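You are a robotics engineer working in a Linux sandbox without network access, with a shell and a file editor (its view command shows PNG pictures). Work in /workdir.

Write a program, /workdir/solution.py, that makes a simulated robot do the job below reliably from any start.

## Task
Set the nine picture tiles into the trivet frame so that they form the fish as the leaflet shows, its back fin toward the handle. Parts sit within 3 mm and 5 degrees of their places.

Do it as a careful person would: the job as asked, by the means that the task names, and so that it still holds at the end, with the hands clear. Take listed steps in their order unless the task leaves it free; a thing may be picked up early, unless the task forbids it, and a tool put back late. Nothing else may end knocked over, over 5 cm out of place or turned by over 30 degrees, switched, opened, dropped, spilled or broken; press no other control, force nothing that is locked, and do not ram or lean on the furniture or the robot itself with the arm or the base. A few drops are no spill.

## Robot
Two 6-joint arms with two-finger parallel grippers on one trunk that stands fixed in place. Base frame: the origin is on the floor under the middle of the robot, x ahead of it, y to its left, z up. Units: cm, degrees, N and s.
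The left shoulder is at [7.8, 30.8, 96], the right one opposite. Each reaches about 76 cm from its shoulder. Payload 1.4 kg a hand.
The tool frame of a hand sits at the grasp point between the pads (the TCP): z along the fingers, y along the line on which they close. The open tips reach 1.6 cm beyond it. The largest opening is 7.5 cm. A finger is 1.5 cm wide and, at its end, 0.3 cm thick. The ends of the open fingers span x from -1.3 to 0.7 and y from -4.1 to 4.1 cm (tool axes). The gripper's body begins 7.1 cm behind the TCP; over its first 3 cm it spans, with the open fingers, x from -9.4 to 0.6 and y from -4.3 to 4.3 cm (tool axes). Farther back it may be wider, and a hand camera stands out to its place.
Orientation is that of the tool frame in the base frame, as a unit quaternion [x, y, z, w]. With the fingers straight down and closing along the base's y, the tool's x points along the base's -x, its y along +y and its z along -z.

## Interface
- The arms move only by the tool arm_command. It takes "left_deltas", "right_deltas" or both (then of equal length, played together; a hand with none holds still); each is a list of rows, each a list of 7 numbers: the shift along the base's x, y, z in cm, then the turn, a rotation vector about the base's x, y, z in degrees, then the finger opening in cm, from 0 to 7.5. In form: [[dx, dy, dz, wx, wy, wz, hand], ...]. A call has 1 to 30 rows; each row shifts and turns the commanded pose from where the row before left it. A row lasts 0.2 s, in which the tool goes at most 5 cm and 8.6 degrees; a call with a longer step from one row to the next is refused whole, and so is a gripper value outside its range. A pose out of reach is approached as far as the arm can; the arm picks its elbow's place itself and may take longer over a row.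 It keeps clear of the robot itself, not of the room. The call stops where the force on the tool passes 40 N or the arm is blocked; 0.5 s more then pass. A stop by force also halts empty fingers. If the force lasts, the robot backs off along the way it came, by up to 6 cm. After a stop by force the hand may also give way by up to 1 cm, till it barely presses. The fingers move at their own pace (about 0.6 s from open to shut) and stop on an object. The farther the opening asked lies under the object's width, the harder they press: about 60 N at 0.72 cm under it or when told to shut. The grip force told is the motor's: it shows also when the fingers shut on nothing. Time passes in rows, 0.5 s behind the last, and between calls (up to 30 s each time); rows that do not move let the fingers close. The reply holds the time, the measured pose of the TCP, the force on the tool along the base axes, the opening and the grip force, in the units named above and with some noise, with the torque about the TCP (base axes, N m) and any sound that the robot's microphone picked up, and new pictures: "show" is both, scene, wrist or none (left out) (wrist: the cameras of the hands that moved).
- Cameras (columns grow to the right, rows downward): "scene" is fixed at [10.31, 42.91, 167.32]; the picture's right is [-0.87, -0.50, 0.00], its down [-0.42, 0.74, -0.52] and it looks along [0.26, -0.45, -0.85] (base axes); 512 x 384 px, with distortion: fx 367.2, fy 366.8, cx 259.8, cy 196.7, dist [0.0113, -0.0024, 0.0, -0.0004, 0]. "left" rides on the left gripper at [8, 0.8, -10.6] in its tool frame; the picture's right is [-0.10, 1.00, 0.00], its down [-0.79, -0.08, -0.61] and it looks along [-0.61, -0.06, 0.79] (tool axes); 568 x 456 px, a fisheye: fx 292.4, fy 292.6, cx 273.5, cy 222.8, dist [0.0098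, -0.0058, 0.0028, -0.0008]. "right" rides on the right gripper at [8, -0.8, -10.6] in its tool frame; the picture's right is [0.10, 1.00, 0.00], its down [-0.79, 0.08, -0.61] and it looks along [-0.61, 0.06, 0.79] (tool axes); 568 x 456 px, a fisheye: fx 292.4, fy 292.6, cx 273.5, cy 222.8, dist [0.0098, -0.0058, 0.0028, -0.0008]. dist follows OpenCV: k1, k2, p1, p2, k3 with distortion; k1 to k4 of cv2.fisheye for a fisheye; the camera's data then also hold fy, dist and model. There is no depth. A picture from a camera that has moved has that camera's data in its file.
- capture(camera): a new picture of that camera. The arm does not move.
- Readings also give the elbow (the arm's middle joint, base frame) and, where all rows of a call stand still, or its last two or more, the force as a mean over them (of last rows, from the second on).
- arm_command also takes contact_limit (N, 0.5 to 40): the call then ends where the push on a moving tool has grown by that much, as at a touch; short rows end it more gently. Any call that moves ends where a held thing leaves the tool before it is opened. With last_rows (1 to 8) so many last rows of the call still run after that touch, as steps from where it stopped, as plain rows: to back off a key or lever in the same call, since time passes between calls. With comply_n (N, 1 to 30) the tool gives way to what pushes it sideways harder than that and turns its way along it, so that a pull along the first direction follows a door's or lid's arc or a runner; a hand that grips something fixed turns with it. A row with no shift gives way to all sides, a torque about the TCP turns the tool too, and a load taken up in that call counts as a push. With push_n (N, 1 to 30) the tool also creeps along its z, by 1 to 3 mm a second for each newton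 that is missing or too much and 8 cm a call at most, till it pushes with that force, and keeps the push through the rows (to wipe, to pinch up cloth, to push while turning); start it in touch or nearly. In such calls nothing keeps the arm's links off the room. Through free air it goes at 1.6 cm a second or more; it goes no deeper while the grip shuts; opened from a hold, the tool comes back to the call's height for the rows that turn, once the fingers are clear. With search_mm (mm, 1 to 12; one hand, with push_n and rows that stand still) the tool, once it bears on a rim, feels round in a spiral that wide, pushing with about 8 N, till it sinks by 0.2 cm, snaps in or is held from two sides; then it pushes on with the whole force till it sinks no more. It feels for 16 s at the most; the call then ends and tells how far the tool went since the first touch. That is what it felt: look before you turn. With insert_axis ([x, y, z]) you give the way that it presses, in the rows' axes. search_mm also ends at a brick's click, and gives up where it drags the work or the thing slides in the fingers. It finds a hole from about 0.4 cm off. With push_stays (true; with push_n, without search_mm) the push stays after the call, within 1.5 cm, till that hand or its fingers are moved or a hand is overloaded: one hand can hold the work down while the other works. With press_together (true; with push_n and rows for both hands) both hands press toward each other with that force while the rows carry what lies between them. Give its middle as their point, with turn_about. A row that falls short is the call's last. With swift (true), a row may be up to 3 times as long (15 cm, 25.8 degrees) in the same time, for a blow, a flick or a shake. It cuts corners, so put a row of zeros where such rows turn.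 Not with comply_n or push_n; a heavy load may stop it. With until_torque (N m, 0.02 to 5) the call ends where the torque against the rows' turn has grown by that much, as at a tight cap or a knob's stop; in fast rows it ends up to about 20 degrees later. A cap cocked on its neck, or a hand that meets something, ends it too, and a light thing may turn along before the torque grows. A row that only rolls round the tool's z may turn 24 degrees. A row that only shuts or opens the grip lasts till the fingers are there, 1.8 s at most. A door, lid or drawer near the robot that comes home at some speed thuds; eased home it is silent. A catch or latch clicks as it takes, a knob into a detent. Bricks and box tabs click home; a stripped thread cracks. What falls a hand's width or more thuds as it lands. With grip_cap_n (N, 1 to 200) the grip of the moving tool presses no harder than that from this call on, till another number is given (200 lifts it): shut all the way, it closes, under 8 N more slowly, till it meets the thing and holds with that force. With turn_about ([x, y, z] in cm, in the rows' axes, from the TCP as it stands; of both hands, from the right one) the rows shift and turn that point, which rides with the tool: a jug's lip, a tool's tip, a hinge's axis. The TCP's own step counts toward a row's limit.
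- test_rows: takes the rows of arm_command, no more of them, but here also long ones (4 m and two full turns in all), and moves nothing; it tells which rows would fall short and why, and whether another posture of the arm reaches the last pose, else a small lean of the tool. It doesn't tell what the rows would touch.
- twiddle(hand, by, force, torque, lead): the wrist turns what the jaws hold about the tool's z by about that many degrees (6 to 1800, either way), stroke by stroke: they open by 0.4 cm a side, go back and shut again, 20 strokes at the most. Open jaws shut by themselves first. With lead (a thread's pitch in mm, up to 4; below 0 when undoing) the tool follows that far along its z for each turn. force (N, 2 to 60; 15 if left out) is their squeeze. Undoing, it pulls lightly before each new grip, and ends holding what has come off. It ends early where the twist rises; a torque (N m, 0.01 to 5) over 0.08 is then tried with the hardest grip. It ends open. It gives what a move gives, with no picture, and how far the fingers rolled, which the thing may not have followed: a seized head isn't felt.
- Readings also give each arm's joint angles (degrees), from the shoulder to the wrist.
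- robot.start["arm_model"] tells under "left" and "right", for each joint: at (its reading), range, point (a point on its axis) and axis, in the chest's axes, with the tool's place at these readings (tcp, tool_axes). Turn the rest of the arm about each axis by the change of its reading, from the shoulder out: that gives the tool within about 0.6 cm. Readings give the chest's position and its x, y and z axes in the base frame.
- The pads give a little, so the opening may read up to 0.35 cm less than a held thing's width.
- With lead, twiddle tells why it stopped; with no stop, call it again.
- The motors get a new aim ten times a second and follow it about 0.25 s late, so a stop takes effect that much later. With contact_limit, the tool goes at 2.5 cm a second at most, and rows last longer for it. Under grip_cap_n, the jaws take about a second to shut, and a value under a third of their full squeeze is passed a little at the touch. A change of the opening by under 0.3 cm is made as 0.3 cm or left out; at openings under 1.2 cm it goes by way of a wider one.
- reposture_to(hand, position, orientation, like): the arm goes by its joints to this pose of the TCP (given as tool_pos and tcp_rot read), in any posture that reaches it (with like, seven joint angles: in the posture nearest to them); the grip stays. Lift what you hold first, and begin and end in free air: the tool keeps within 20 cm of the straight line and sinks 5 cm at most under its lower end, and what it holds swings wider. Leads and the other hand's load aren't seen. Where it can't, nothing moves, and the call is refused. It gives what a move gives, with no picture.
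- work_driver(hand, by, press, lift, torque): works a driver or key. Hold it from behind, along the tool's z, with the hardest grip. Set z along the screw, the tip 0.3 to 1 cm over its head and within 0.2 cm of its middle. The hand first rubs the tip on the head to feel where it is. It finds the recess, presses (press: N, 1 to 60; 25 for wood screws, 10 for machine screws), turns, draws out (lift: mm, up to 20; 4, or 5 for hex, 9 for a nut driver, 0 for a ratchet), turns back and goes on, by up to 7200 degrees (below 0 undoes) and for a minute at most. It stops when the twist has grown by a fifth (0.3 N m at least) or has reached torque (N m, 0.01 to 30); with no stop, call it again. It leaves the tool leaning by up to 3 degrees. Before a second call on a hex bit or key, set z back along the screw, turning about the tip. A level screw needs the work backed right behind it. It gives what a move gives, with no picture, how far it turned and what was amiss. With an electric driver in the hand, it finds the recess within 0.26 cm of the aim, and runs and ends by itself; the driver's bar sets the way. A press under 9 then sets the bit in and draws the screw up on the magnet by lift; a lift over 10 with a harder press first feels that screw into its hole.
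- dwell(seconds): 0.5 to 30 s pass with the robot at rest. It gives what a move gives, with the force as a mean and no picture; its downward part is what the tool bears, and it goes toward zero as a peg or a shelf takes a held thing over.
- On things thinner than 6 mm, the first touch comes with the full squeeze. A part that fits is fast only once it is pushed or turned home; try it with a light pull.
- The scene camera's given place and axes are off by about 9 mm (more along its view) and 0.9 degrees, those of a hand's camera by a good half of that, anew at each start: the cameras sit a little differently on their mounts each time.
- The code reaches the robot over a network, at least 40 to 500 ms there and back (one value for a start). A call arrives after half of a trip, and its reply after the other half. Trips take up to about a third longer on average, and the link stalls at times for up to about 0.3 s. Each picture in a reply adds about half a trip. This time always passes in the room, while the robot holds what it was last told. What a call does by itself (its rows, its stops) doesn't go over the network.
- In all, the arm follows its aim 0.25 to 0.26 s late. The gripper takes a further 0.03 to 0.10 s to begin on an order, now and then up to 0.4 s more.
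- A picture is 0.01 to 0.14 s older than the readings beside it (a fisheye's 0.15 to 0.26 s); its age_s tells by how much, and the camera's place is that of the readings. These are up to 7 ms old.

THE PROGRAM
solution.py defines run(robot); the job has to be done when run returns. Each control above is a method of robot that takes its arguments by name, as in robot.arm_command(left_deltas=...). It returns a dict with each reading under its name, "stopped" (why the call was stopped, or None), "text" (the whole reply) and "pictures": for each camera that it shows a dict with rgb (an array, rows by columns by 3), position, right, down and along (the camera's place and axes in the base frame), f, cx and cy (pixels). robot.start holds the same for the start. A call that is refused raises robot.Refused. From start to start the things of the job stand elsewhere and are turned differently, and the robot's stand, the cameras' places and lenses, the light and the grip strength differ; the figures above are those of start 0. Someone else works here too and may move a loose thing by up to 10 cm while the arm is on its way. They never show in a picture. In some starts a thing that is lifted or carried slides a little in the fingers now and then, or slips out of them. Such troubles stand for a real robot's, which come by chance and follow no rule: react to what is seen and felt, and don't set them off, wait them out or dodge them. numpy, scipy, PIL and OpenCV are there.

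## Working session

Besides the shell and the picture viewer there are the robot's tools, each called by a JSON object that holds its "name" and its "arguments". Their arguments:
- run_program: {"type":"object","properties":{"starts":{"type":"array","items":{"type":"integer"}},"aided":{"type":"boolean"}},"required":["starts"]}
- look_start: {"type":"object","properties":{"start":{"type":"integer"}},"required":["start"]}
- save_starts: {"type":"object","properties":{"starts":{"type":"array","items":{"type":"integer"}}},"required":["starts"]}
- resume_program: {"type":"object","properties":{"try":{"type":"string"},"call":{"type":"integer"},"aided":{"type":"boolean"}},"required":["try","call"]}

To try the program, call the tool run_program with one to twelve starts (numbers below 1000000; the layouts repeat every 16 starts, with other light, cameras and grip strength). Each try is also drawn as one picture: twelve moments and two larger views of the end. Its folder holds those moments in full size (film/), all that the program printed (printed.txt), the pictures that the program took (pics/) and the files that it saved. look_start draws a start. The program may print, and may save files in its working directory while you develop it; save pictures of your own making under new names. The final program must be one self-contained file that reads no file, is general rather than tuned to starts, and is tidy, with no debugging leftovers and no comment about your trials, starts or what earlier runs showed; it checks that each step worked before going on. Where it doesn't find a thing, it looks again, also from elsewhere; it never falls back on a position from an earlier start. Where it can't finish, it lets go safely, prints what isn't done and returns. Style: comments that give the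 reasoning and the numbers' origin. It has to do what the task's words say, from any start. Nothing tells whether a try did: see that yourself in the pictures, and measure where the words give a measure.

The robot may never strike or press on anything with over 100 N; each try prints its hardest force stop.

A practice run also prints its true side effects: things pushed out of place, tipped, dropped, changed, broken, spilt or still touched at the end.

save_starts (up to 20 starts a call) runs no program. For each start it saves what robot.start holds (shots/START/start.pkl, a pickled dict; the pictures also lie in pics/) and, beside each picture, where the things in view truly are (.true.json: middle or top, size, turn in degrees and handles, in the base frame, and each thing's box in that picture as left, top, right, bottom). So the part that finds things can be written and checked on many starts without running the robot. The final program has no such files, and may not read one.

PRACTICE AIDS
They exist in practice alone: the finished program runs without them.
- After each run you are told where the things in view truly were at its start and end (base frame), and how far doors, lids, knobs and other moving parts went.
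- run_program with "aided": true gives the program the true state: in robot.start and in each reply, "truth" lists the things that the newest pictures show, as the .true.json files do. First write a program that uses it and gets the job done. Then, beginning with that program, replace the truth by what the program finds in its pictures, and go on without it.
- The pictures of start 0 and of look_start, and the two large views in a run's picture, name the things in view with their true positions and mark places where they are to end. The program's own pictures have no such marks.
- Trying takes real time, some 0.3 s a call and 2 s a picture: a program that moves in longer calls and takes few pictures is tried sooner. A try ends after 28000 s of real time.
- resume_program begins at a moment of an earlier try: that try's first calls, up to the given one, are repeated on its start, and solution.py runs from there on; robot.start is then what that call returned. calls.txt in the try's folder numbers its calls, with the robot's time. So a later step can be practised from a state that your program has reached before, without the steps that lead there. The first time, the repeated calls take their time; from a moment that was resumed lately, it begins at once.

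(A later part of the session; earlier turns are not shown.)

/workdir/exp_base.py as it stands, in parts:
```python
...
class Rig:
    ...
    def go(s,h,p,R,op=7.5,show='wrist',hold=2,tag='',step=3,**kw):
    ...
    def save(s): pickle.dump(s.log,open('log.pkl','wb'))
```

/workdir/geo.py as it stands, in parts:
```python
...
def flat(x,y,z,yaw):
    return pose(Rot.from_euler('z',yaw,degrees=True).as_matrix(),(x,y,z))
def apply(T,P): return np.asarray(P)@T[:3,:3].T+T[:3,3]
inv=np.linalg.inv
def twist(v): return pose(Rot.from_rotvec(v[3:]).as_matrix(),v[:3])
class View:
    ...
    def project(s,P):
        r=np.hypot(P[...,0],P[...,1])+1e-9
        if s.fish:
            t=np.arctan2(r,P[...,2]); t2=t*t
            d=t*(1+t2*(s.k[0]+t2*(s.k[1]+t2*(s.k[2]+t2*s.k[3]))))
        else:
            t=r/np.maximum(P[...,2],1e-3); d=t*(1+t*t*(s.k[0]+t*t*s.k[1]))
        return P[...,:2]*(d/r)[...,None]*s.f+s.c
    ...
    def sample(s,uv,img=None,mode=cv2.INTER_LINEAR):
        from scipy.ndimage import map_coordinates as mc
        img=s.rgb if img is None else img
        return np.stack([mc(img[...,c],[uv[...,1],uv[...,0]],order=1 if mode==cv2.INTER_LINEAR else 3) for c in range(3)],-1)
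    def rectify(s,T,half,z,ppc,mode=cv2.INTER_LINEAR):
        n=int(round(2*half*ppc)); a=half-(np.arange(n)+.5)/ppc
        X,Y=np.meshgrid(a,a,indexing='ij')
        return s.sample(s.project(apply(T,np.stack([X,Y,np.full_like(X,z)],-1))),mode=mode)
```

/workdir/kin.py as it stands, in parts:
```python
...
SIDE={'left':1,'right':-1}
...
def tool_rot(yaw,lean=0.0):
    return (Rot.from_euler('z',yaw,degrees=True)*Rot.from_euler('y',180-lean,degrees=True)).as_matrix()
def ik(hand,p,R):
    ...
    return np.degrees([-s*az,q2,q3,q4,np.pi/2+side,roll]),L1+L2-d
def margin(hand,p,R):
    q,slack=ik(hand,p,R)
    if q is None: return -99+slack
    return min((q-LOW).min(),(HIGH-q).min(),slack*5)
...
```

View /workdir/v/a.png

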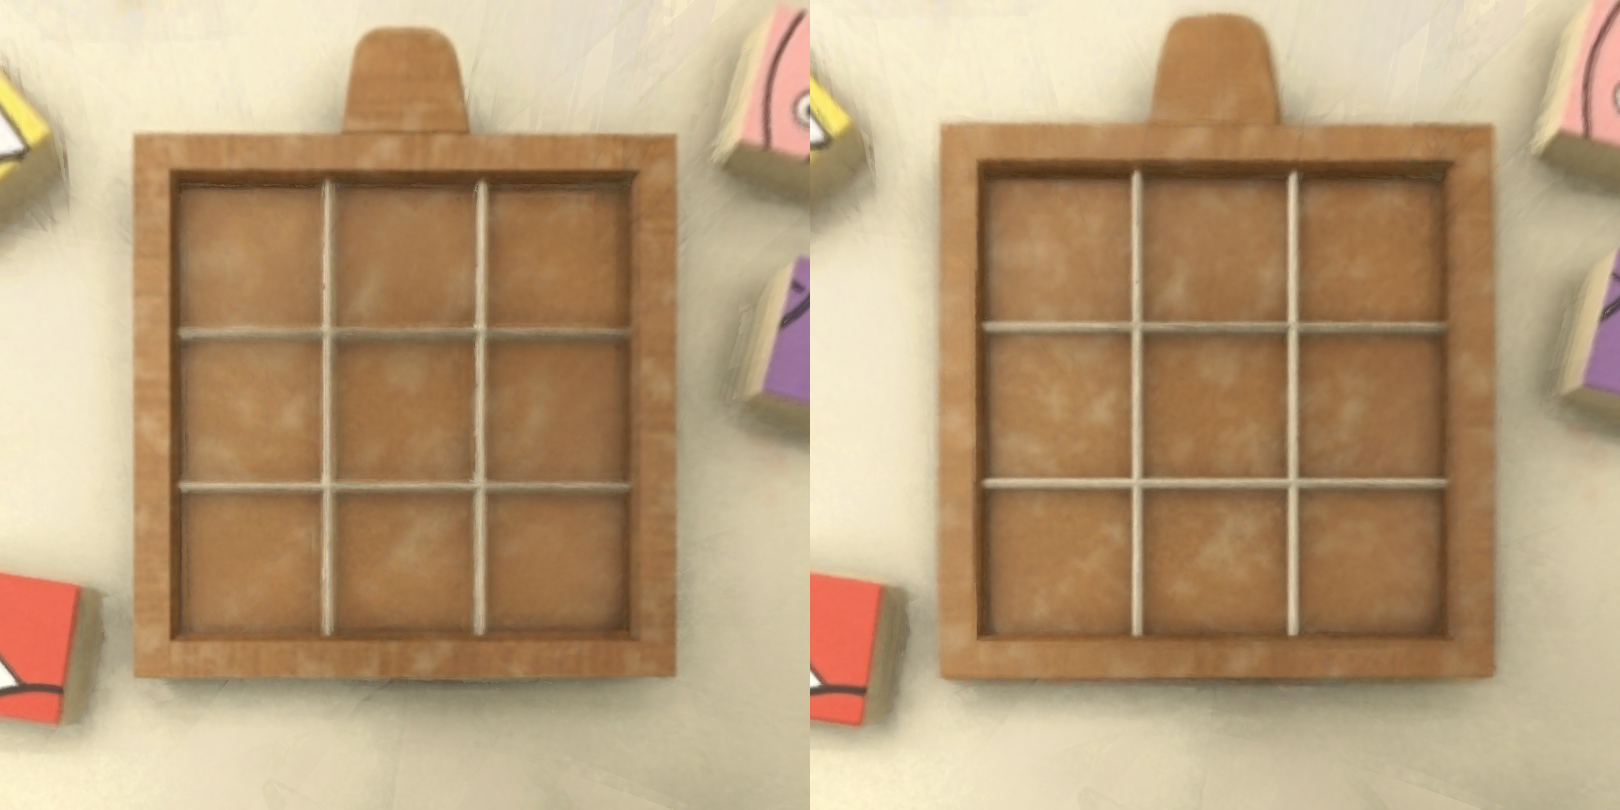

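```bash
cd /workdir
cat > an4.py <<'E'
import pickle,json
from geo import *
from scipy.optimize import least_squares
from scipy.ndimage import gaussian_filter1d as g1
np.set_printoptions(suppress=True,linewidth=200,precision=2)
L=pickle.load(open('runs/004_start1/log.pkl','rb'))
TR={}
for c in('scene','left','right'):
    for t in json.load(open(f'shots/1/pics/000_{c}.true.json'))['things']: TR[t['name'].split()[0]]=t
names='teal yellow blue pink orange green purple red grey'.split()
t=np.arange(-2.1,2.11,.15)
P=np.concatenate([apply(flat(0,0,0,90*k),np.stack([t*0+2.4,t,t*0],1)) for k in range(4)])
N=np.concatenate([np.tile(flat(0,0,0,90*k)[:3,0],(len(t),1)) for k in range(4)]); D=np.cross([0,0,1],N)
out={};fits={}
for nm in names:
    ims=[]
    for li,r in enumerate(L):
        if r['tag']!=nm: continue
        v=View(r['pictures'][r['hand']]); tr=TR[nm]
        T=inv(v.T)@flat(*tr['centre'][:2],76.5,tr['yaw']+90)
        im=v.rectify(T,5.4,0,10); col=np.median(im[44:64,44:64].reshape(-1,3),0)
        if nm in('yellow','green','red'): col={'yellow':[200,170,40],'green':[110,160,60],'red':[200,70,55]}[nm]
        ch=lambda c:c/(np.sum(c,-1,keepdims=True)+1)
        m=(np.linalg.norm(ch(im)-ch(np.array(col)),axis=-1)<(.018 if nm=='grey' else .05)).astype(np.float32)
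        k=np.zeros((60,60),np.float32)-1;k[6:54,6:54]=1
        rr=cv2.matchTemplate(m,k,cv2.TM_CCORR); i,j=np.unravel_index(rr.argmax(),rr.shape)
        T=T@flat(-(i-24)/10,-(j-24)/10,0,0)
        for rng in (6,4,3,2,2):
            uv=v.project(apply(T,P)); tt=v.project(apply(T,P+.01*D))-uv; tt/=np.linalg.norm(tt,axis=1)[:,None]
            n=np.stack([-tt[:,1],tt[:,0]],1); n*=np.sign(((v.project(apply(T,P+.01*N))-uv)*n).sum(1))[:,None]
            s=np.arange(-rng-2,rng+2.01,.25)
            c=np.mean([v.sample(uv[:,None]+s[None,:,None]*n[:,None]+o*tt[:,None]) for o in(-1,0,1)],0)
            col=np.median(v.sample(v.project(apply(T,P*.88))),0)
            f=np.linalg.norm(c-col,axis=-1)
            d=g1(f,2.5,axis=1,order=1)*(1 if rng<3 else np.exp(-np.roll(f,8,1)/25)); d[:,:8]=0; d[:,-8:]=0
            i=np.clip(d.argmax(1),1,len(s)-2); a=np.arange(len(i))
            off=s[i]+.25*.5*(d[a,i-1]-d[a,i+1])/(d[a,i-1]-2*d[a,i]+d[a,i+1]-1e-9)
            ok=f[a,np.maximum(i-10,0)]<30; mm=uv+off[:,None]*n
            o=least_squares(lambda x:np.r_[((v.project(apply(T@twist(x),P))-mm)*n).sum(1)[ok],x[3:]*rng*2],np.zeros(6),loss='cauchy',f_scale=rng/5)
            T=T@twist(o.x)
        W=v.T@T
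        print(nm,W[:3,3],Rot.from_matrix(W[:3,:3]).as_euler('xyz',degrees=True),np.median(abs(o.fun)).round(2),ok.sum(),col)
        ims.append(v.rectify(T,2.6,0,80,cv2.INTER_CUBIC)); fits[li]=(nm,T)
    out[nm]=np.mean(ims,0)
pickle.dump((out,fits),open('v/tiles.pkl','wb'))
big=np.clip(np.vstack([np.hstack([out[n] for n in names[i:i+3]]) for i in (0,3,6)])[:,:,::-1],0,255).astype(np.uint8)
cv2.imwrite('v/a.png',big)
E
export OMP_NUM_THREADS=1 OPENBLAS_NUM_THREADS=1; time python3 an4.py 2>&1 | grep -v Warn
```

```text
teal [ 40.19 -36.72  75.61] [   0.91    1.69 -150.62] 0.11 75 [ 80.81 155.93 137.  ]
teal [ 39.57 -36.21  75.95] [   1.05    1.51 -150.58] 0.08 105 [ 72.09 141.56 123.13]
teal [ 40.05 -37.62  75.79] [   2.08    0.56 -151.04] 0.1 109 [ 84.61 178.71 156.43]
teal [ 39.73 -36.59  75.82] [  15.63    2.42 -150.86] 0.1 73 [ 92.36 177.21 155.59]
yellow [50.39 12.73 76.49] [-0.87  0.94 40.53] 0.13 96 [197.28 160.27  53.45]
blue [48.15 21.63 76.24] [-3.01  1.44 87.26] 0.16 109 [ 92.75 131.29 157.27]
blue [48.33 20.72 76.27] [-1.21 -0.34 87.94] 0.11 93 [ 95.94 138.02 167.75]
blue [47.65 21.75 76.49] [-0.95  0.49 87.73] 0.15 93 [ 73.5  101.62 123.62]
pink [ 53.48 -20.28  76.07] [ 17.    -7.67 157.36] 1.22 77 [211.64 190.41 164.37]
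orange [35.62 20.71 76.21] [  1.19  -0.22 -98.36] 0.16 99 [240.72 150.57  63.06]
orange [35.67 19.91 76.41] [  1.88   1.3  -98.24] 0.12 84 [252.55 163.12  63.57]
orange [35.1  20.88 76.33] [  1.43   0.48 -98.62] 0.1 85 [202.7  121.97  51.45]
orange [35.31 20.54 76.15] [  2.44  -1.   -98.6 ] 0.21 88 [233.06 145.46  61.08]
green [ 51.35 -26.84  76.34] [-4.42  1.06 11.42] 0.83 78 [249.52 234.88 201.32]
green [ 51.19 -26.79  76.78] [-4.14  2.91  8.68] 1.16 54 [200.87 186.28 154.9 ]
green [ 51.31 -26.88  77.04] [ 6.83  7.73 17.02] 0.84 77 [242.14 227.39 193.25]
purple [ 44.11 -17.32  75.98] [-8.01  2.64 75.55] 0.15 63 [170.59 128.57 169.04]
purple [ 43.32 -16.62  75.84] [-0.86 -3.42 75.57] 0.2 87 [137.7  101.58 134.88]
purple [ 44.15 -18.05  75.85] [-2.59 -2.69 76.16] 0.15 105 [154.21 114.23 154.33]
purple [ 43.57 -17.44  79.15] [ 0.49 31.28 76.37] 0.33 47 [174.87 138.18 163.69]
red [33.56 10.89 76.24] [  0.01   2.63 169.92] 0.23 104 [202.7   83.42  63.71]
red [33.54 10.11 76.48] [ -0.94   0.78 169.62] 0.1 104 [211.55  83.55  62.59]
red [33.03 11.02 76.47] [  0.39   0.26 169.6 ] 0.1 108 [154.82  63.05  48.18]
red [33.2  10.78 76.32] [  3.71   2.99 168.94] 0.21 105 [170.39  69.84  52.99]
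grey [ 34.87 -28.19  76.77] [ -7.6   -8.47 -33.98] 0.24 88 [147.99 138.39 122.08]
grey [ 34.4  -27.22  75.91] [ -1.23  -0.02 -32.78] 0.23 100 [150.52 147.04 133.09]
grey [ 35.04 -28.82  75.78] [  6.21  -2.44 -32.74] 0.15 106 [165.49 162.32 148.  ]
grey [ 34.27 -27.72  76.74] [-14.47 -14.   -33.38] 0.3 73 [150.25 144.99 127.94]
real	0m8.451s
user	0m5.947s
sys	0m2.414s
```

View /workdir/v/a.png

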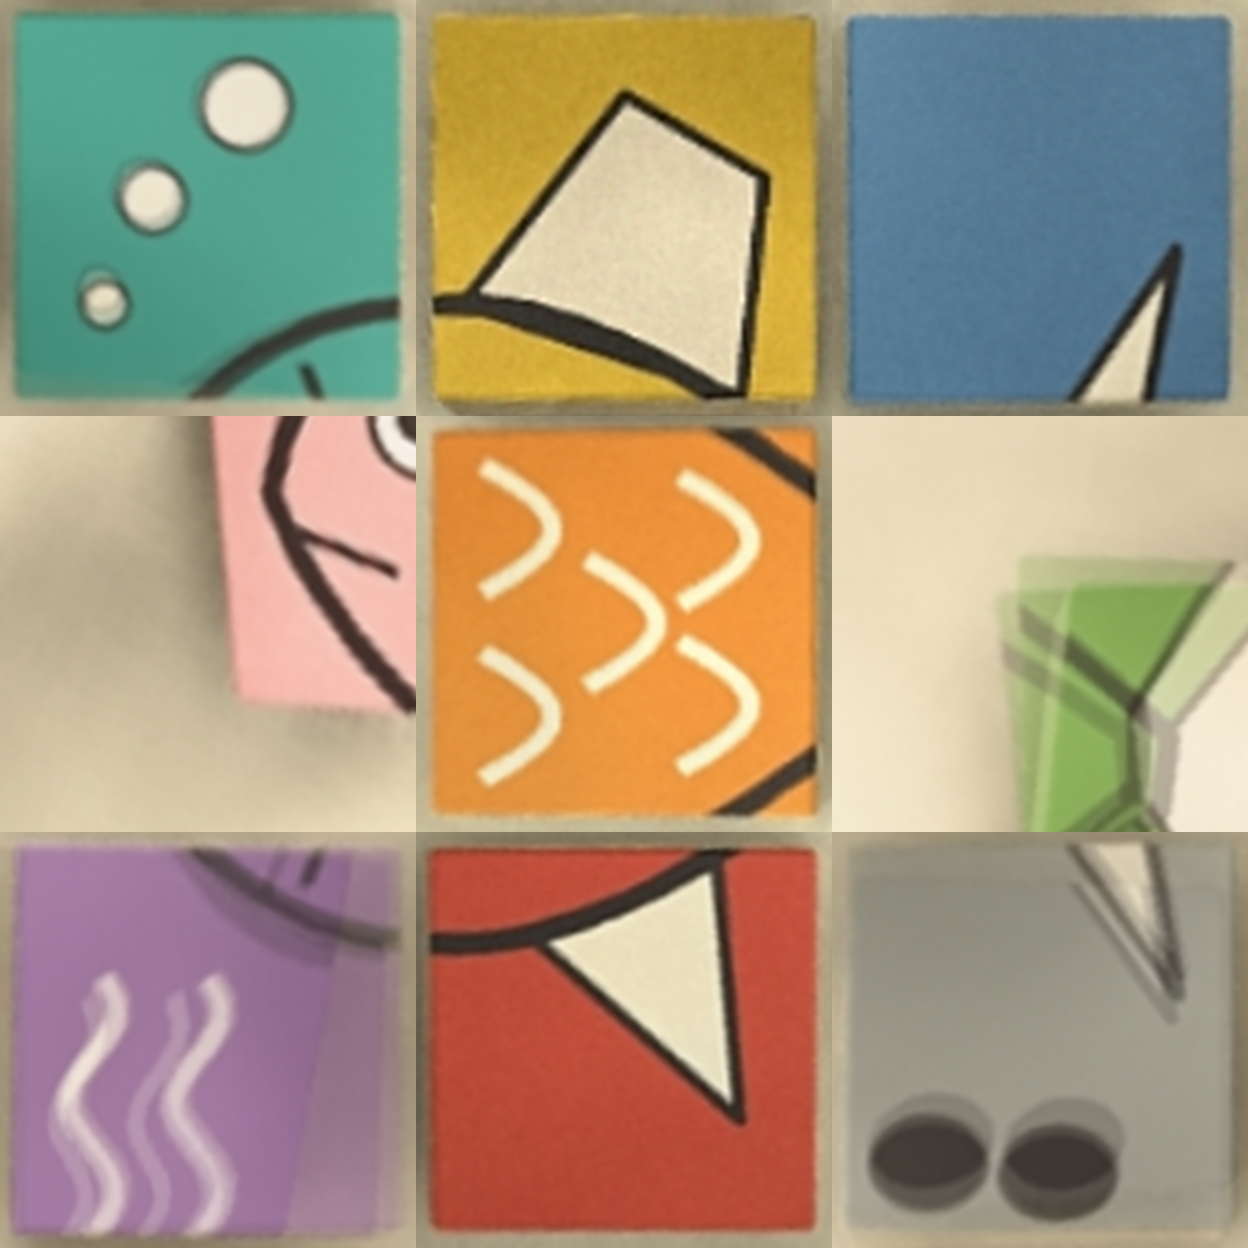

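```bash
cd /workdir; python3 - <<'E'
s=open('an4.py').read()
s=s.replace("""        if nm in('yellow','green','red'): col={'yellow':[200,170,40],'green':[110,160,60],'red':[200,70,55]}[nm]
""","""        col={'yellow':[200,170,40],'green':[130,175,85],'red':[200,70,55],'pink':[245,180,170]}.get(nm,col)
""").replace("(.018 if nm=='grey' else .05)","(.018 if nm in('grey','pink') else .05)")
s=s.replace("k=np.zeros((60,60),np.float32)-1;k[6:54,6:54]=1","k=np.zeros((60,60),np.float32)-.5;k[6:54,6:54]=1")
s=s.replace("for rng in (6,4,3,2,2):","T0=T\n        for rng in (9,7,5,4,3,2,2):")
s=s.replace("x[3:]*rng*2]","Rot.from_matrix((inv(T0)@T@twist(x))[:3,:3]).as_rotvec()*rng*10]").replace("loss='cauchy',f_scale=rng/5","loss='soft_l1' if rng>4 else 'cauchy',f_scale=rng/5")
s=s.replace("            col=np.median(v.sample(v.project(apply(T,P*.88))),0)","            col=np.median(v.sample(v.project(apply(T,P*.85))),0)")
s=s.replace("        ims.append(v","        if ok.sum()>72 and np.median(abs(o.fun))<.2 and abs(Rot.from_matrix(W[:3,:3]).as_euler('xyz',degrees=True)[:2]).max()<5: ims.append(v")
open('an4.py','w').write(s)
E
export OMP_NUM_THREADS=1 OPENBLAS_NUM_THREADS=1; time python3 an4.py 2>&1 | grep -v Warn | grep -E "pink|green|grey|purple|teal|rror"
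```

```text
teal [ 40.19 -36.72  75.63] [  -0.01    0.96 -150.55] 0.11 75 [ 80.2  155.66 136.52]
teal [ 39.57 -36.21  75.95] [   1.02    1.46 -150.58] 0.09 105 [ 71.4  141.92 123.39]
teal [ 40.05 -37.62  75.8 ] [   1.96    0.34 -151.07] 0.09 109 [ 85.04 178.75 156.5 ]
teal [ 39.8  -36.67  75.36] [  -0.22    1.04 -150.74] 0.11 73 [ 91.98 176.88 155.65]
pink [ 52.69 -17.38  75.95] [ -4.39   3.2  165.76] 0.11 106 [244.09 184.82 172.46]
green [ 50.57 -29.1   75.65] [-0.51 -3.82 12.33] 0.16 67 [153.68 192.56 101.4 ]
green [ 49.83 -28.67  76.09] [-0.55 -0.82 12.51] 0.14 92 [116.86 148.13  75.73]
green [ 50.52 -30.    75.76] [-0.46 -3.42 12.22] 0.12 89 [144.59 183.13  92.61]
purple [ 44.13 -17.33  75.75] [-2.84  0.09 75.97] 0.15 63 [170.24 128.24 168.89]
purple [ 43.33 -16.63  75.85] [-0.79 -3.14 75.57] 0.24 90 [137.03 101.03 134.71]
purple [ 44.15 -18.05  75.85] [-2.58 -2.59 76.13] 0.15 105 [154.26 114.12 154.27]
purple [ 43.76 -17.12  75.49] [-0.55  0.06 76.29] 0.18 58 [173.19 131.19 172.24]
grey [ 34.92 -28.06  76.  ] [  0.87   1.38 -31.  ] 0.37 78 [141.47 138.39 125.14]
grey [ 34.4  -27.22  75.9 ] [ -1.13   0.03 -32.77] 0.24 102 [149.98 147.01 132.46]
grey [ 35.04 -28.82  75.78] [  6.15  -2.46 -32.75] 0.16 105 [165.   162.23 147.  ]
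grey [ 34.6  -27.8   75.56] [ -0.16 -12.36 -33.17] 0.27 70 [146.69 142.7  129.51]
ValueError: all the input arrays must have same number of dimensions, but the array at index 0 has 3 dimension(s) and the array at index 2 has 1 dimension(s)
real	0m10.395s
user	0m8.640s
sys	0m1.752s
```

View /workdir/v/a.png

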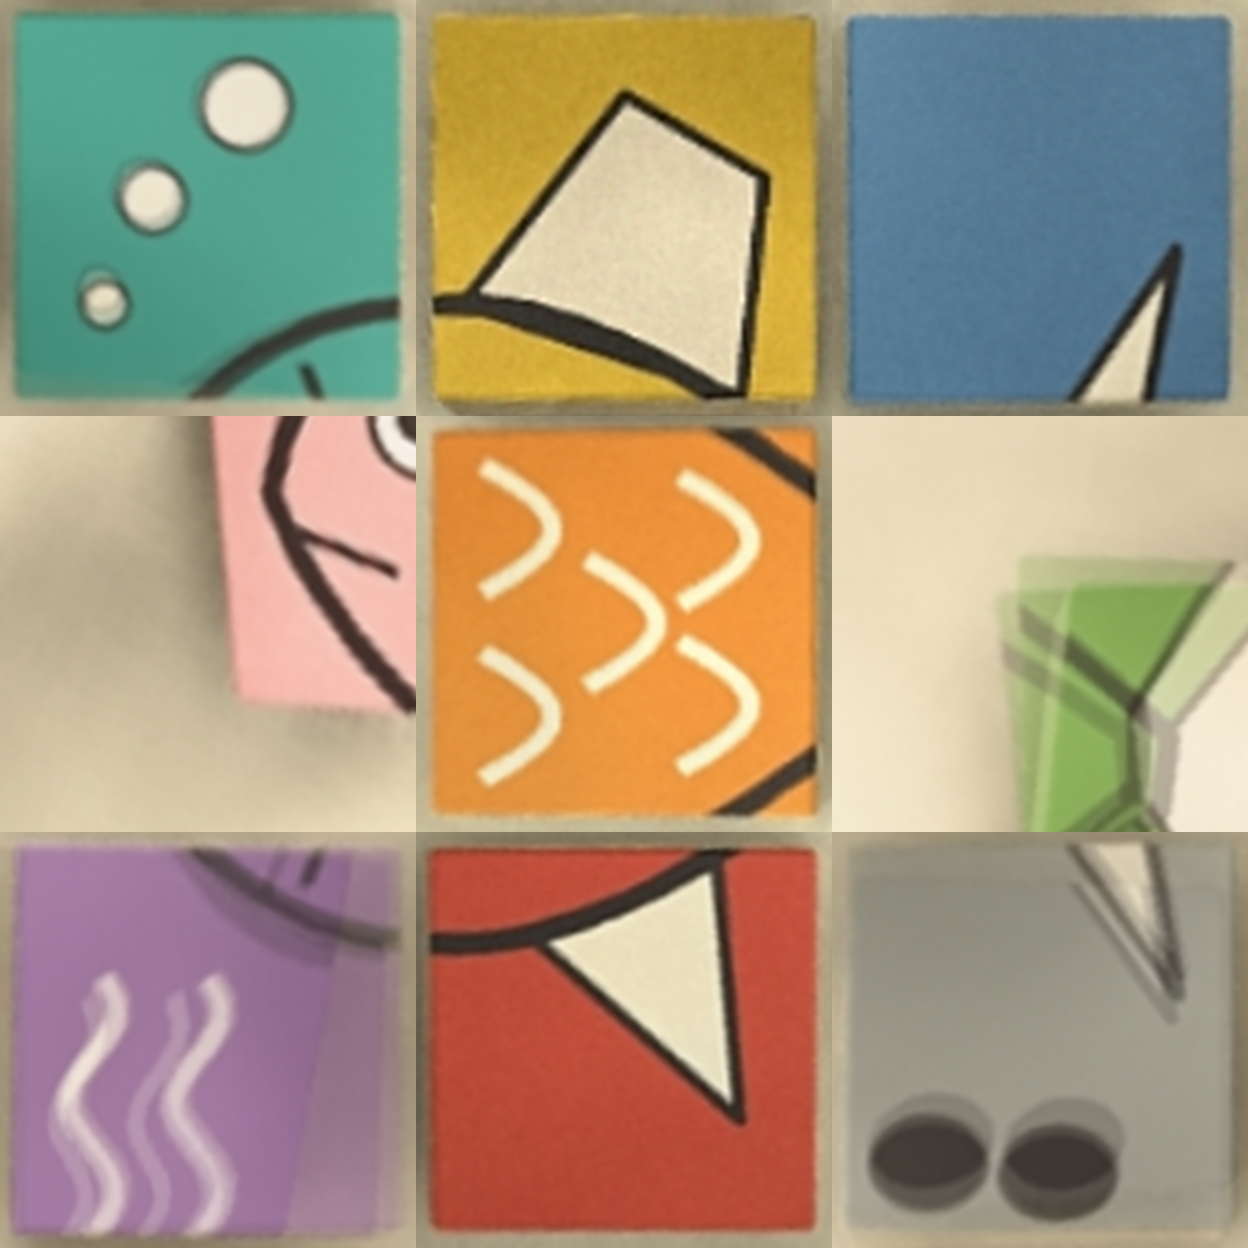

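```bash
cd /workdir; sed -i 's/np.median(abs(o.fun))<.2 and/np.median(abs(o.fun))<.26 and/' an4.py
export OMP_NUM_THREADS=1 OPENBLAS_NUM_THREADS=1; python3 an4.py 2>&1 | grep -E "rror"; python3 -c "
import pickle,cv2,numpy as np
L=pickle.load(open('runs/004_start1/log.pkl','rb'))
im=L[33]['pictures']['right']['rgb'][70:190,215:345]
y=cv2.cvtColor(im,cv2.COLOR_RGB2YCrCb)
a=[im[:,:,::-1]]+[cv2.cvtColor(cv2.normalize(y[:,:,i],None,0,255,cv2.NORM_MINMAX),cv2.COLOR_GRAY2BGR) for i in range(3)]
cv2.imwrite('v/b.png',cv2.resize(np.hstack(a),None,fx=3,fy=3,interpolation=cv2.INTER_NEAREST))
"
```

```text
(no output)
```

View /workdir/v/a.png

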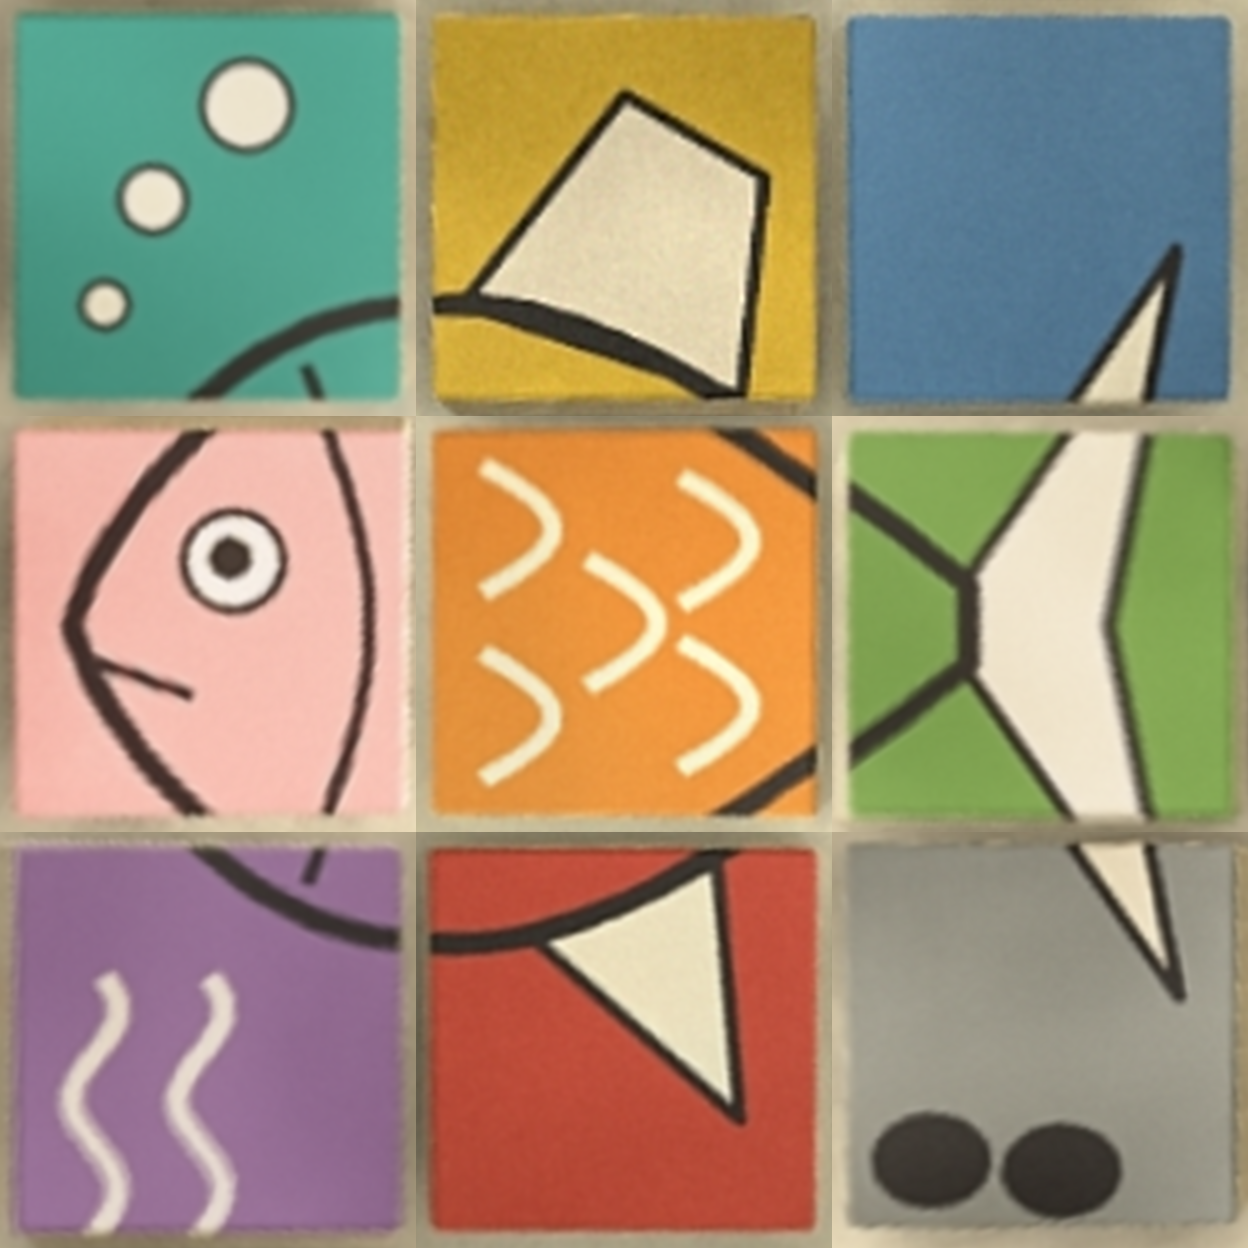

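View /workdir/v/b.png

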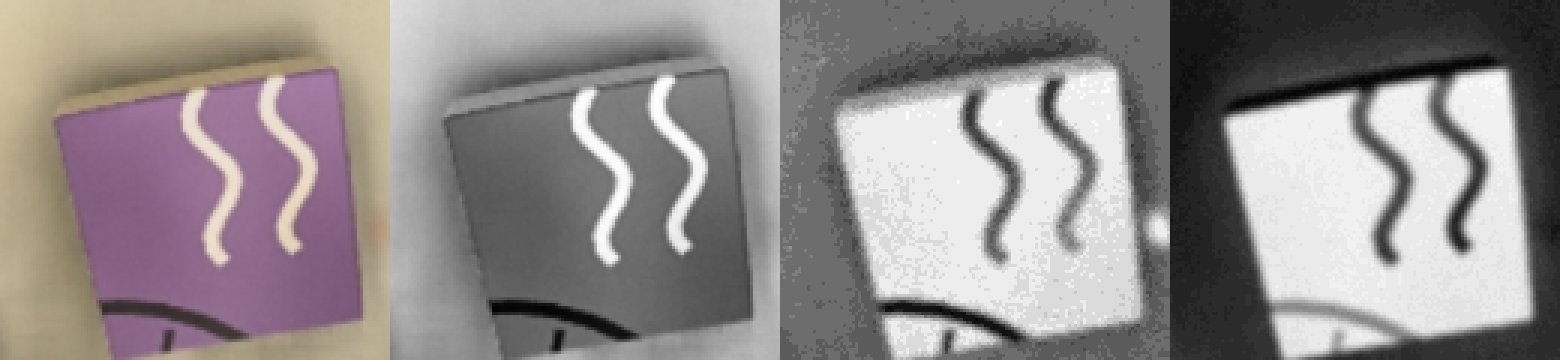

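```bash
cd /workdir; cat > an5.py <<'E'
import pickle,sys
from geo import *
from scipy.interpolate import CubicSpline
from scipy.optimize import least_squares
names='teal yellow blue pink orange green purple red grey'.split()
out,fits=pickle.load(open('v/tiles.pkl','rb'))
def C(*pts):
    a=np.array(pts,float); k=np.floor(a/416); return k*4.8+(a-k*416-16)/80
# kind, ink, width, points
S=[['poly','fin',.12,C((625,95),(765,177),(742,398),(610,335),(474,297))],
   ['poly','fin',.12,C((540,942),(640,910),(717,858),(740,1118))],
   ['poly','fin',.12,C((968,580),(1177,245),(1110,626),(1181,997),(968,670))],
   ['curve','dark',.24,C((70,626),(130,520),(205,398),(300,333),(440,305),(600,340),(735,432),(850,492),(965,583))],
   ['curve','dark',.24,C((70,626),(130,730),(205,850),(300,913),(440,942),(600,915),(735,816),(850,757),(965,668))],
   ['curve','dark',.24,C((967,583),(967,668))],
   ['curve','dark',.13,C((305,368),(350,500),(369,626),(350,750),(308,882))],
   ['curve','dark',.13,C((85,657),(190,695))],
   ['oval','fin',.08,np.r_[C((246,105)),[[.56,.56]]]],
   ['oval','fin',.08,np.r_[C((152,200)),[[.41,.41]]]],
   ['oval','fin',.08,np.r_[C((104,305)),[[.3,.3]]]],
   ['oval','fin',.1,np.r_[C((233,561)),[[.62,.62]]]],
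   ['oval','dark',0,np.r_[C((230,558)),[[.27,.27]]]],
   ['oval','dark',0,np.r_[C((931,1160)),[[.75,.6]]]],
   ['oval','dark',0,np.r_[C((1061,1170)),[[.75,.6]]]]]
for x,y in((484,528),(484,716),(587,622),(682,541),(682,705)):
    S.append(['curve','white',.2,C((x,y-62),(x+70,y),(x,y+62))])
for x in (0,105):
    S.append(['curve','white',.24,C((105+x,978),(118+x,1020),(71+x,1100),(118+x,1185),(97+x,1231))])
def path(kind,p):
    if kind=='oval':
        a=np.linspace(0,2*np.pi,41); return p[0]+p[1]*np.stack([np.cos(a),np.sin(a)],1)
    if kind=='poly': return np.r_[p,p[:1]]
    t=np.r_[0,np.cumsum(np.linalg.norm(np.diff(p,axis=0),axis=1))]
    return CubicSpline(t,p)(np.linspace(0,t[-1],30 if len(p)>2 else 2))
PPC=20
g=(np.arange(288)+.5)/PPC; U,Vv=np.meshgrid(g,g)
from scipy.special import erf
def layer(s,sig):
    kind,ink,w,p=s; q=path(kind,p)
    lo=np.maximum(((q.min(0)-.6)*PPC).astype(int),0); hi=((q.max(0)+.6)*PPC).astype(int)
    sl=(slice(lo[1],hi[1]),slice(lo[0],hi[0])); X=np.stack([U[sl],Vv[sl]],-1)
    a,b=q[:-1],q[1:]; d=X[...,None,:]-a; e=b-a
    t=np.clip((d*e).sum(-1)/(e*e).sum(-1),0,1); dist=np.linalg.norm(d-t[...,None]*e,axis=-1).min(-1)
    f=lambda x:.5+.5*erf(x/sig/2**.5)
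    stroke=f(w/2-dist)-f(-w/2-dist)
    if kind=='curve': return sl,[(0 if ink=='dark' else 1,stroke)]
    cr=((a[:,1]>X[...,None,1])!=(b[:,1]>X[...,None,1]))&(X[...,None,0]<a[:,0]+e[:,0]*d[...,1]/(e[:,1]+1e-12))
    sd=np.where(cr.sum(-1)%2==1,dist,-dist)
    if ink=='dark': return sl,[(0,f(sd))]
    return sl,[(0,f(sd+w/2)),(1,f(sd-w/2))]
def compose(Ls):
    A=np.zeros((288,288,2))
    for sl,ll in Ls:
        if len(ll)==2:
            A[sl]*=(1-ll[0][1])[...,None]; A[sl+(0,)]+=ll[0][1]-ll[1][1]; A[sl+(1,)]+=ll[1][1]
        else:
            k,m=ll[0]; A[sl]*=(1-m)[...,None]; A[sl+(k,)]+=m
    return A
img=np.vstack([np.hstack([cv2.resize(out[n][16:-16,16:-16].astype(np.float32),(96,96),interpolation=cv2.INTER_AREA) for n in names[i:i+3]]) for i in(0,3,6)])
Y=img@np.array([.299,.587,.114])
inner=np.zeros((96,96),bool); inner[2:-2,2:-2]=1; M=np.tile(inner,(3,3))
def colours(A):
    B=np.zeros((288,288,3))
    u,v=np.meshgrid(np.linspace(-1,1,96),np.linspace(-1,1,96)); pol=np.stack([u*0+1,u,v,u*u,u*v,v*v],-1)
    for i in range(3):
        for j in range(3):
            sl=(slice(96*i,96*i+96),slice(96*j,96*j+96)); a=A[sl]
            X=np.concatenate([pol*(1-a.sum(-1))[...,None],a],-1)
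            c=np.linalg.lstsq(np.r_[X[inner],np.eye(8)[6:]*3],np.r_[Y[sl][inner],50*3,225*3],rcond=None)[0]
            B[sl]=np.stack([pol@c[:6],u*0+c[6],u*0+c[7]],-1)
    return B
model=lambda A,B:B[...,0]*(1-A.sum(-1))+(A*B[...,1:]).sum(-1)
sig=.035
for it in range(2):
    Ls=[layer(s,sig) for s in S]; B=colours(compose(Ls))
    print('rms',(model(compose(Ls),B)-Y)[M].std())
    for k,s in enumerate(S):
        x0=np.r_[s[3].ravel(),s[2]]; sl0=Ls[k][0]
        def res(x):
            Ls[k]=layer([s[0],s[1],x[-1],x[:-1].reshape(-1,2)],sig)
            return np.r_[(model(compose(Ls),B)-Y)[sl0][M[sl0]],(x-x0)*300]
        x=least_squares(res,x0,diff_step=None,max_nfev=5).x; res(x)
        s[3]=x[:-1].reshape(-1,2); s[2]=x[-1]
A=compose(Ls); m=model(A,colours(A)); print('rms',(m-Y)[M].std())
for s in S: print(s[0],s[1],round(s[2],3),[tuple(float(round(v,2)) for v in p) for p in s[3]])
pickle.dump(S,open('v/S.pkl','wb'))
cv2.imwrite('v/a.png',cv2.resize(np.clip(np.hstack([m,128+3*(m-Y)*M]),0,255).astype(np.uint8),None,fx=2.5,fy=2.5))
E
export OMP_NUM_THREADS=1 OPENBLAS_NUM_THREADS=1; time python3 an5.py
```

```text
rms 10.061666519538006
rms 4.592673088225151
rms 4.331529988441611
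poly fin 0.15 [(7.21, 0.99), (8.96, 2.02), (8.66, 4.82), (6.85, 3.87), (5.28, 3.48)]
poly fin 0.158 [(6.09, 10.75), (7.33, 10.23), (8.35, 9.64), (8.65, 12.99)]
poly fin 0.154 [(11.16, 6.51), (13.71, 2.94), (12.86, 7.22), (13.75, 11.46), (11.16, 7.93)]
curve dark 0.276 [(0.72, 7.11), (1.37, 5.87), (2.34, 4.77), (3.59, 3.95), (5.14, 3.61), (6.5, 3.96), (8.4, 4.72), (9.62, 5.55), (11.01, 6.62)]
curve dark 0.279 [(0.71, 7.27), (1.37, 8.56), (2.35, 9.64), (3.56, 10.4), (4.97, 10.79), (6.91, 10.4), (8.57, 9.56), (9.62, 8.85), (11.02, 7.77)]
curve dark 0.252 [(11.09, 6.8), (11.09, 7.63)]
curve dark 0.154 [(3.65, 4.43), (4.19, 5.64), (4.41, 7.29), (4.17, 8.77), (3.66, 9.99)]
curve dark 0.134 [(0.88, 7.63), (2.15, 8.08)]
oval fin 0.077 [(2.89, 1.12), (0.56, 0.56)]
oval fin 0.077 [(1.71, 2.29), (0.41, 0.41)]
oval fin 0.086 [(1.11, 3.61), (0.29, 0.28)]
oval fin 0.104 [(2.72, 6.41), (0.62, 0.61)]
oval dark 0.0 [(2.68, 6.38), (0.26, 0.26)]
oval dark 0.0 [(10.65, 13.52), (0.75, 0.6)]
oval dark 0.0 [(12.27, 13.64), (0.76, 0.6)]
curve white 0.212 [(5.51, 5.28), (6.3, 6.02), (5.52, 6.75)]
curve white 0.21 [(5.51, 7.62), (6.3, 8.37), (5.51, 9.09)]
curve white 0.234 [(6.82, 6.45), (7.61, 7.19), (6.83, 7.92)]
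curve white 0.232 [(8.0, 5.42), (8.78, 6.16), (7.99, 6.9)]
curve white 0.233 [(7.98, 7.48), (8.77, 8.22), (7.99, 8.95)]
curve white 0.267 [(1.17, 11.31), (1.27, 11.7), (0.69, 12.74), (1.24, 13.71), (1.09, 14.28)]
curve white 0.276 [(2.49, 11.31), (2.58, 11.72), (2.01, 12.75), (2.55, 13.7), (2.42, 14.27)]
real	1m18.479s
user	1m10.406s
sys	0m7.666s
```

View /workdir/v/a.png

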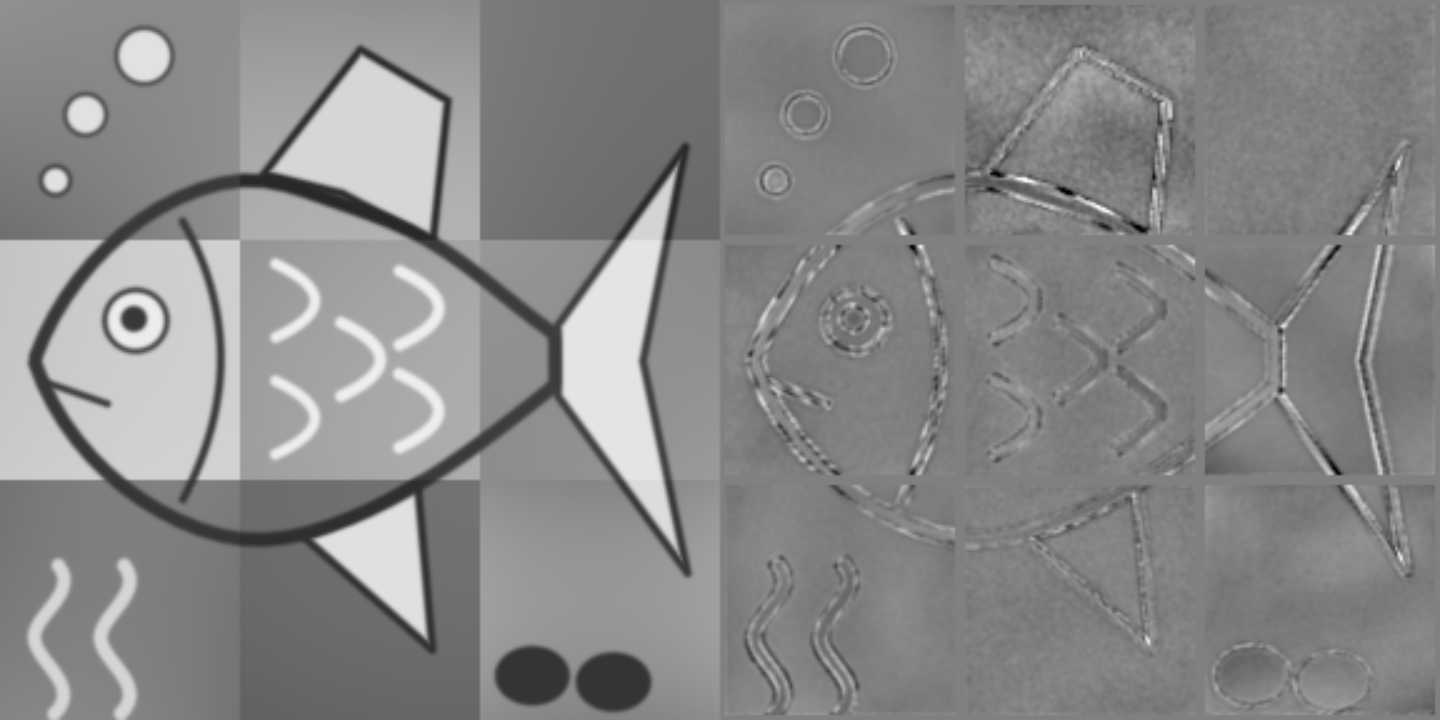

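```bash
cd /workdir
python3 - <<'E'
s=open('kin.py').read()
s=s.replace("def margin(","""def fk(hand,q):
    s=SIDE[hand]; q=np.radians(q); az=-s*q[0]; pitch=np.pi-q[1]-q[2]-q[3]; side=q[4]-np.pi/2
    e=q[1]+q[2]-np.radians(13.76)
    r=2+26.4*np.sin(q[1])+25.23*np.sin(e)+7.37*np.sin(pitch); h=26.4*np.cos(q[1])+25.23*np.cos(e)-7.37*np.cos(pitch)
    z=np.array([np.sin(pitch)*np.cos(side),np.sin(side),-np.cos(pitch)*np.cos(side)])
    fwd=np.array([np.cos(pitch),0,np.sin(pitch)]); lat=np.cross(fwd,z)
    x=-(np.cos(q[5])*fwd+np.sin(q[5])*lat)
    Z=Rot.from_euler('z',az).as_matrix(); R=Z@np.column_stack([x,np.cross(z,x),z])
    return np.array([6,30*s,96.])+Z@np.array([r,0,h])+R@np.array([4.35,0,16.7]),R
def margin(""")
open('kin.py','w').write(s)
E
python3 -c "
from kin import *
R=tool_rot(-50,20); print(fk('left',ik('left',[45,5,80],R)[0]),R)"
cat > exp1.py <<'E'
def run(robot):
    g=Rig(robot); np.set_printoptions(suppress=True,linewidth=200,precision=2)
    g.go('right',[28,-40,96],tool_rot(0),show='none')
    h='left'
    def via(poses,hold=1):
        rows=[]
        for p,R in poses:
            p0,R0=g.cmd[h]; R=Rot.from_matrix(R)
            rows.append([*(p-p0),*(R*R0.inv()).as_rotvec(degrees=True),7.5]); g.cmd[h]=(p,R)
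        rows+=[[0]*6+[7.5]]*hold
        r=robot.arm_command(left_deltas=[list(map(float,x)) for x in rows]); g.last=r
    def err(P,R):
        return P-np.array(g.last[h+'_tool_pos']),(Rot.from_matrix(R)*Rot.from_quat(g.last[h+'_tcp_rot']).inv())
    g.go(h,[33,10,88],tool_rot(0),show='none')
    for P,R in ((np.array([41,2,82.]),tool_rot(0,0)),(np.array([48,-3,82.]),tool_rot(0,22)),(np.array([38,-3,82.]),tool_rot(-90,0))):
      for strat in range(4):
        g.go(h,P+[-2,2,2],R,show='none'); g.go(h,P+[0,0,1.5],R,show='none'); g.go(h,P,R,show='none')
        o=[]
        for it in range(6):
            T=P+([0,0,0] if it<3 else [.12,-.1,0])
            e,dR=err(T,R); p,Rc=g.cmd[h]; p=p+e; Rc=(dR*Rc).as_matrix()
            if strat==0: via([(p,Rc)])
            elif strat==1: via([(p+[0,0,z],Rc) for z in (1.2,1.2,.8,.4,0)])
            elif strat==2:
                q=ik(h,p,Rc)[0]; d=np.array([-.7,-1.5,1.0,1.0,1,1.5])
                via([fk(h,q+d*k) for k in (1,1,.66,.33,0)])
            else:
                q=ik(h,p,Rc)[0]; d=np.array([.35,.6,.5,.6,.6,.6])
                via([fk(h,q+d*k) for k in (1,-.8,.6,-.4,.2,0)])
            e,dR=err(T,R); o.append('%s %.1f'%((e*10).round(1),np.degrees(dR.magnitude())))
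        print(strat,' | '.join(o))
    # side views of the right fingers
    g.go(h,[30,12,92],tool_rot(-90),show='none')
    g.go(h,[30,6,88],tool_rot(-90,35),show='none')
    for op,yaw in ((7.5,0),(0,0),(4.8,-90),(7.5,90)):
        g.go('right',[30,-12,86],tool_rot(yaw),op,hold=5,show='none')
        g.go(h,[30,2,88],tool_rot(-90,45),0,hold=5,show='both',tag='side')
    g.save()
E
(sed '/^if __name__/,$d' kin.py; cat exp_base.py exp1.py) > solution.py
```

```text
(array([45.,  5., 80.]), array([[-6.04022774e-01,  7.66044443e-01,  2.19846310e-01],
       [ 7.19846310e-01,  6.42787610e-01, -2.62002630e-01],
       [-3.42020143e-01, -1.38777878e-16, -9.39692621e-01]])) [[-0.60402277  0.76604444  0.21984631]
 [ 0.71984631  0.64278761 -0.26200263]
 [-0.34202014  0.         -0.93969262]]
```

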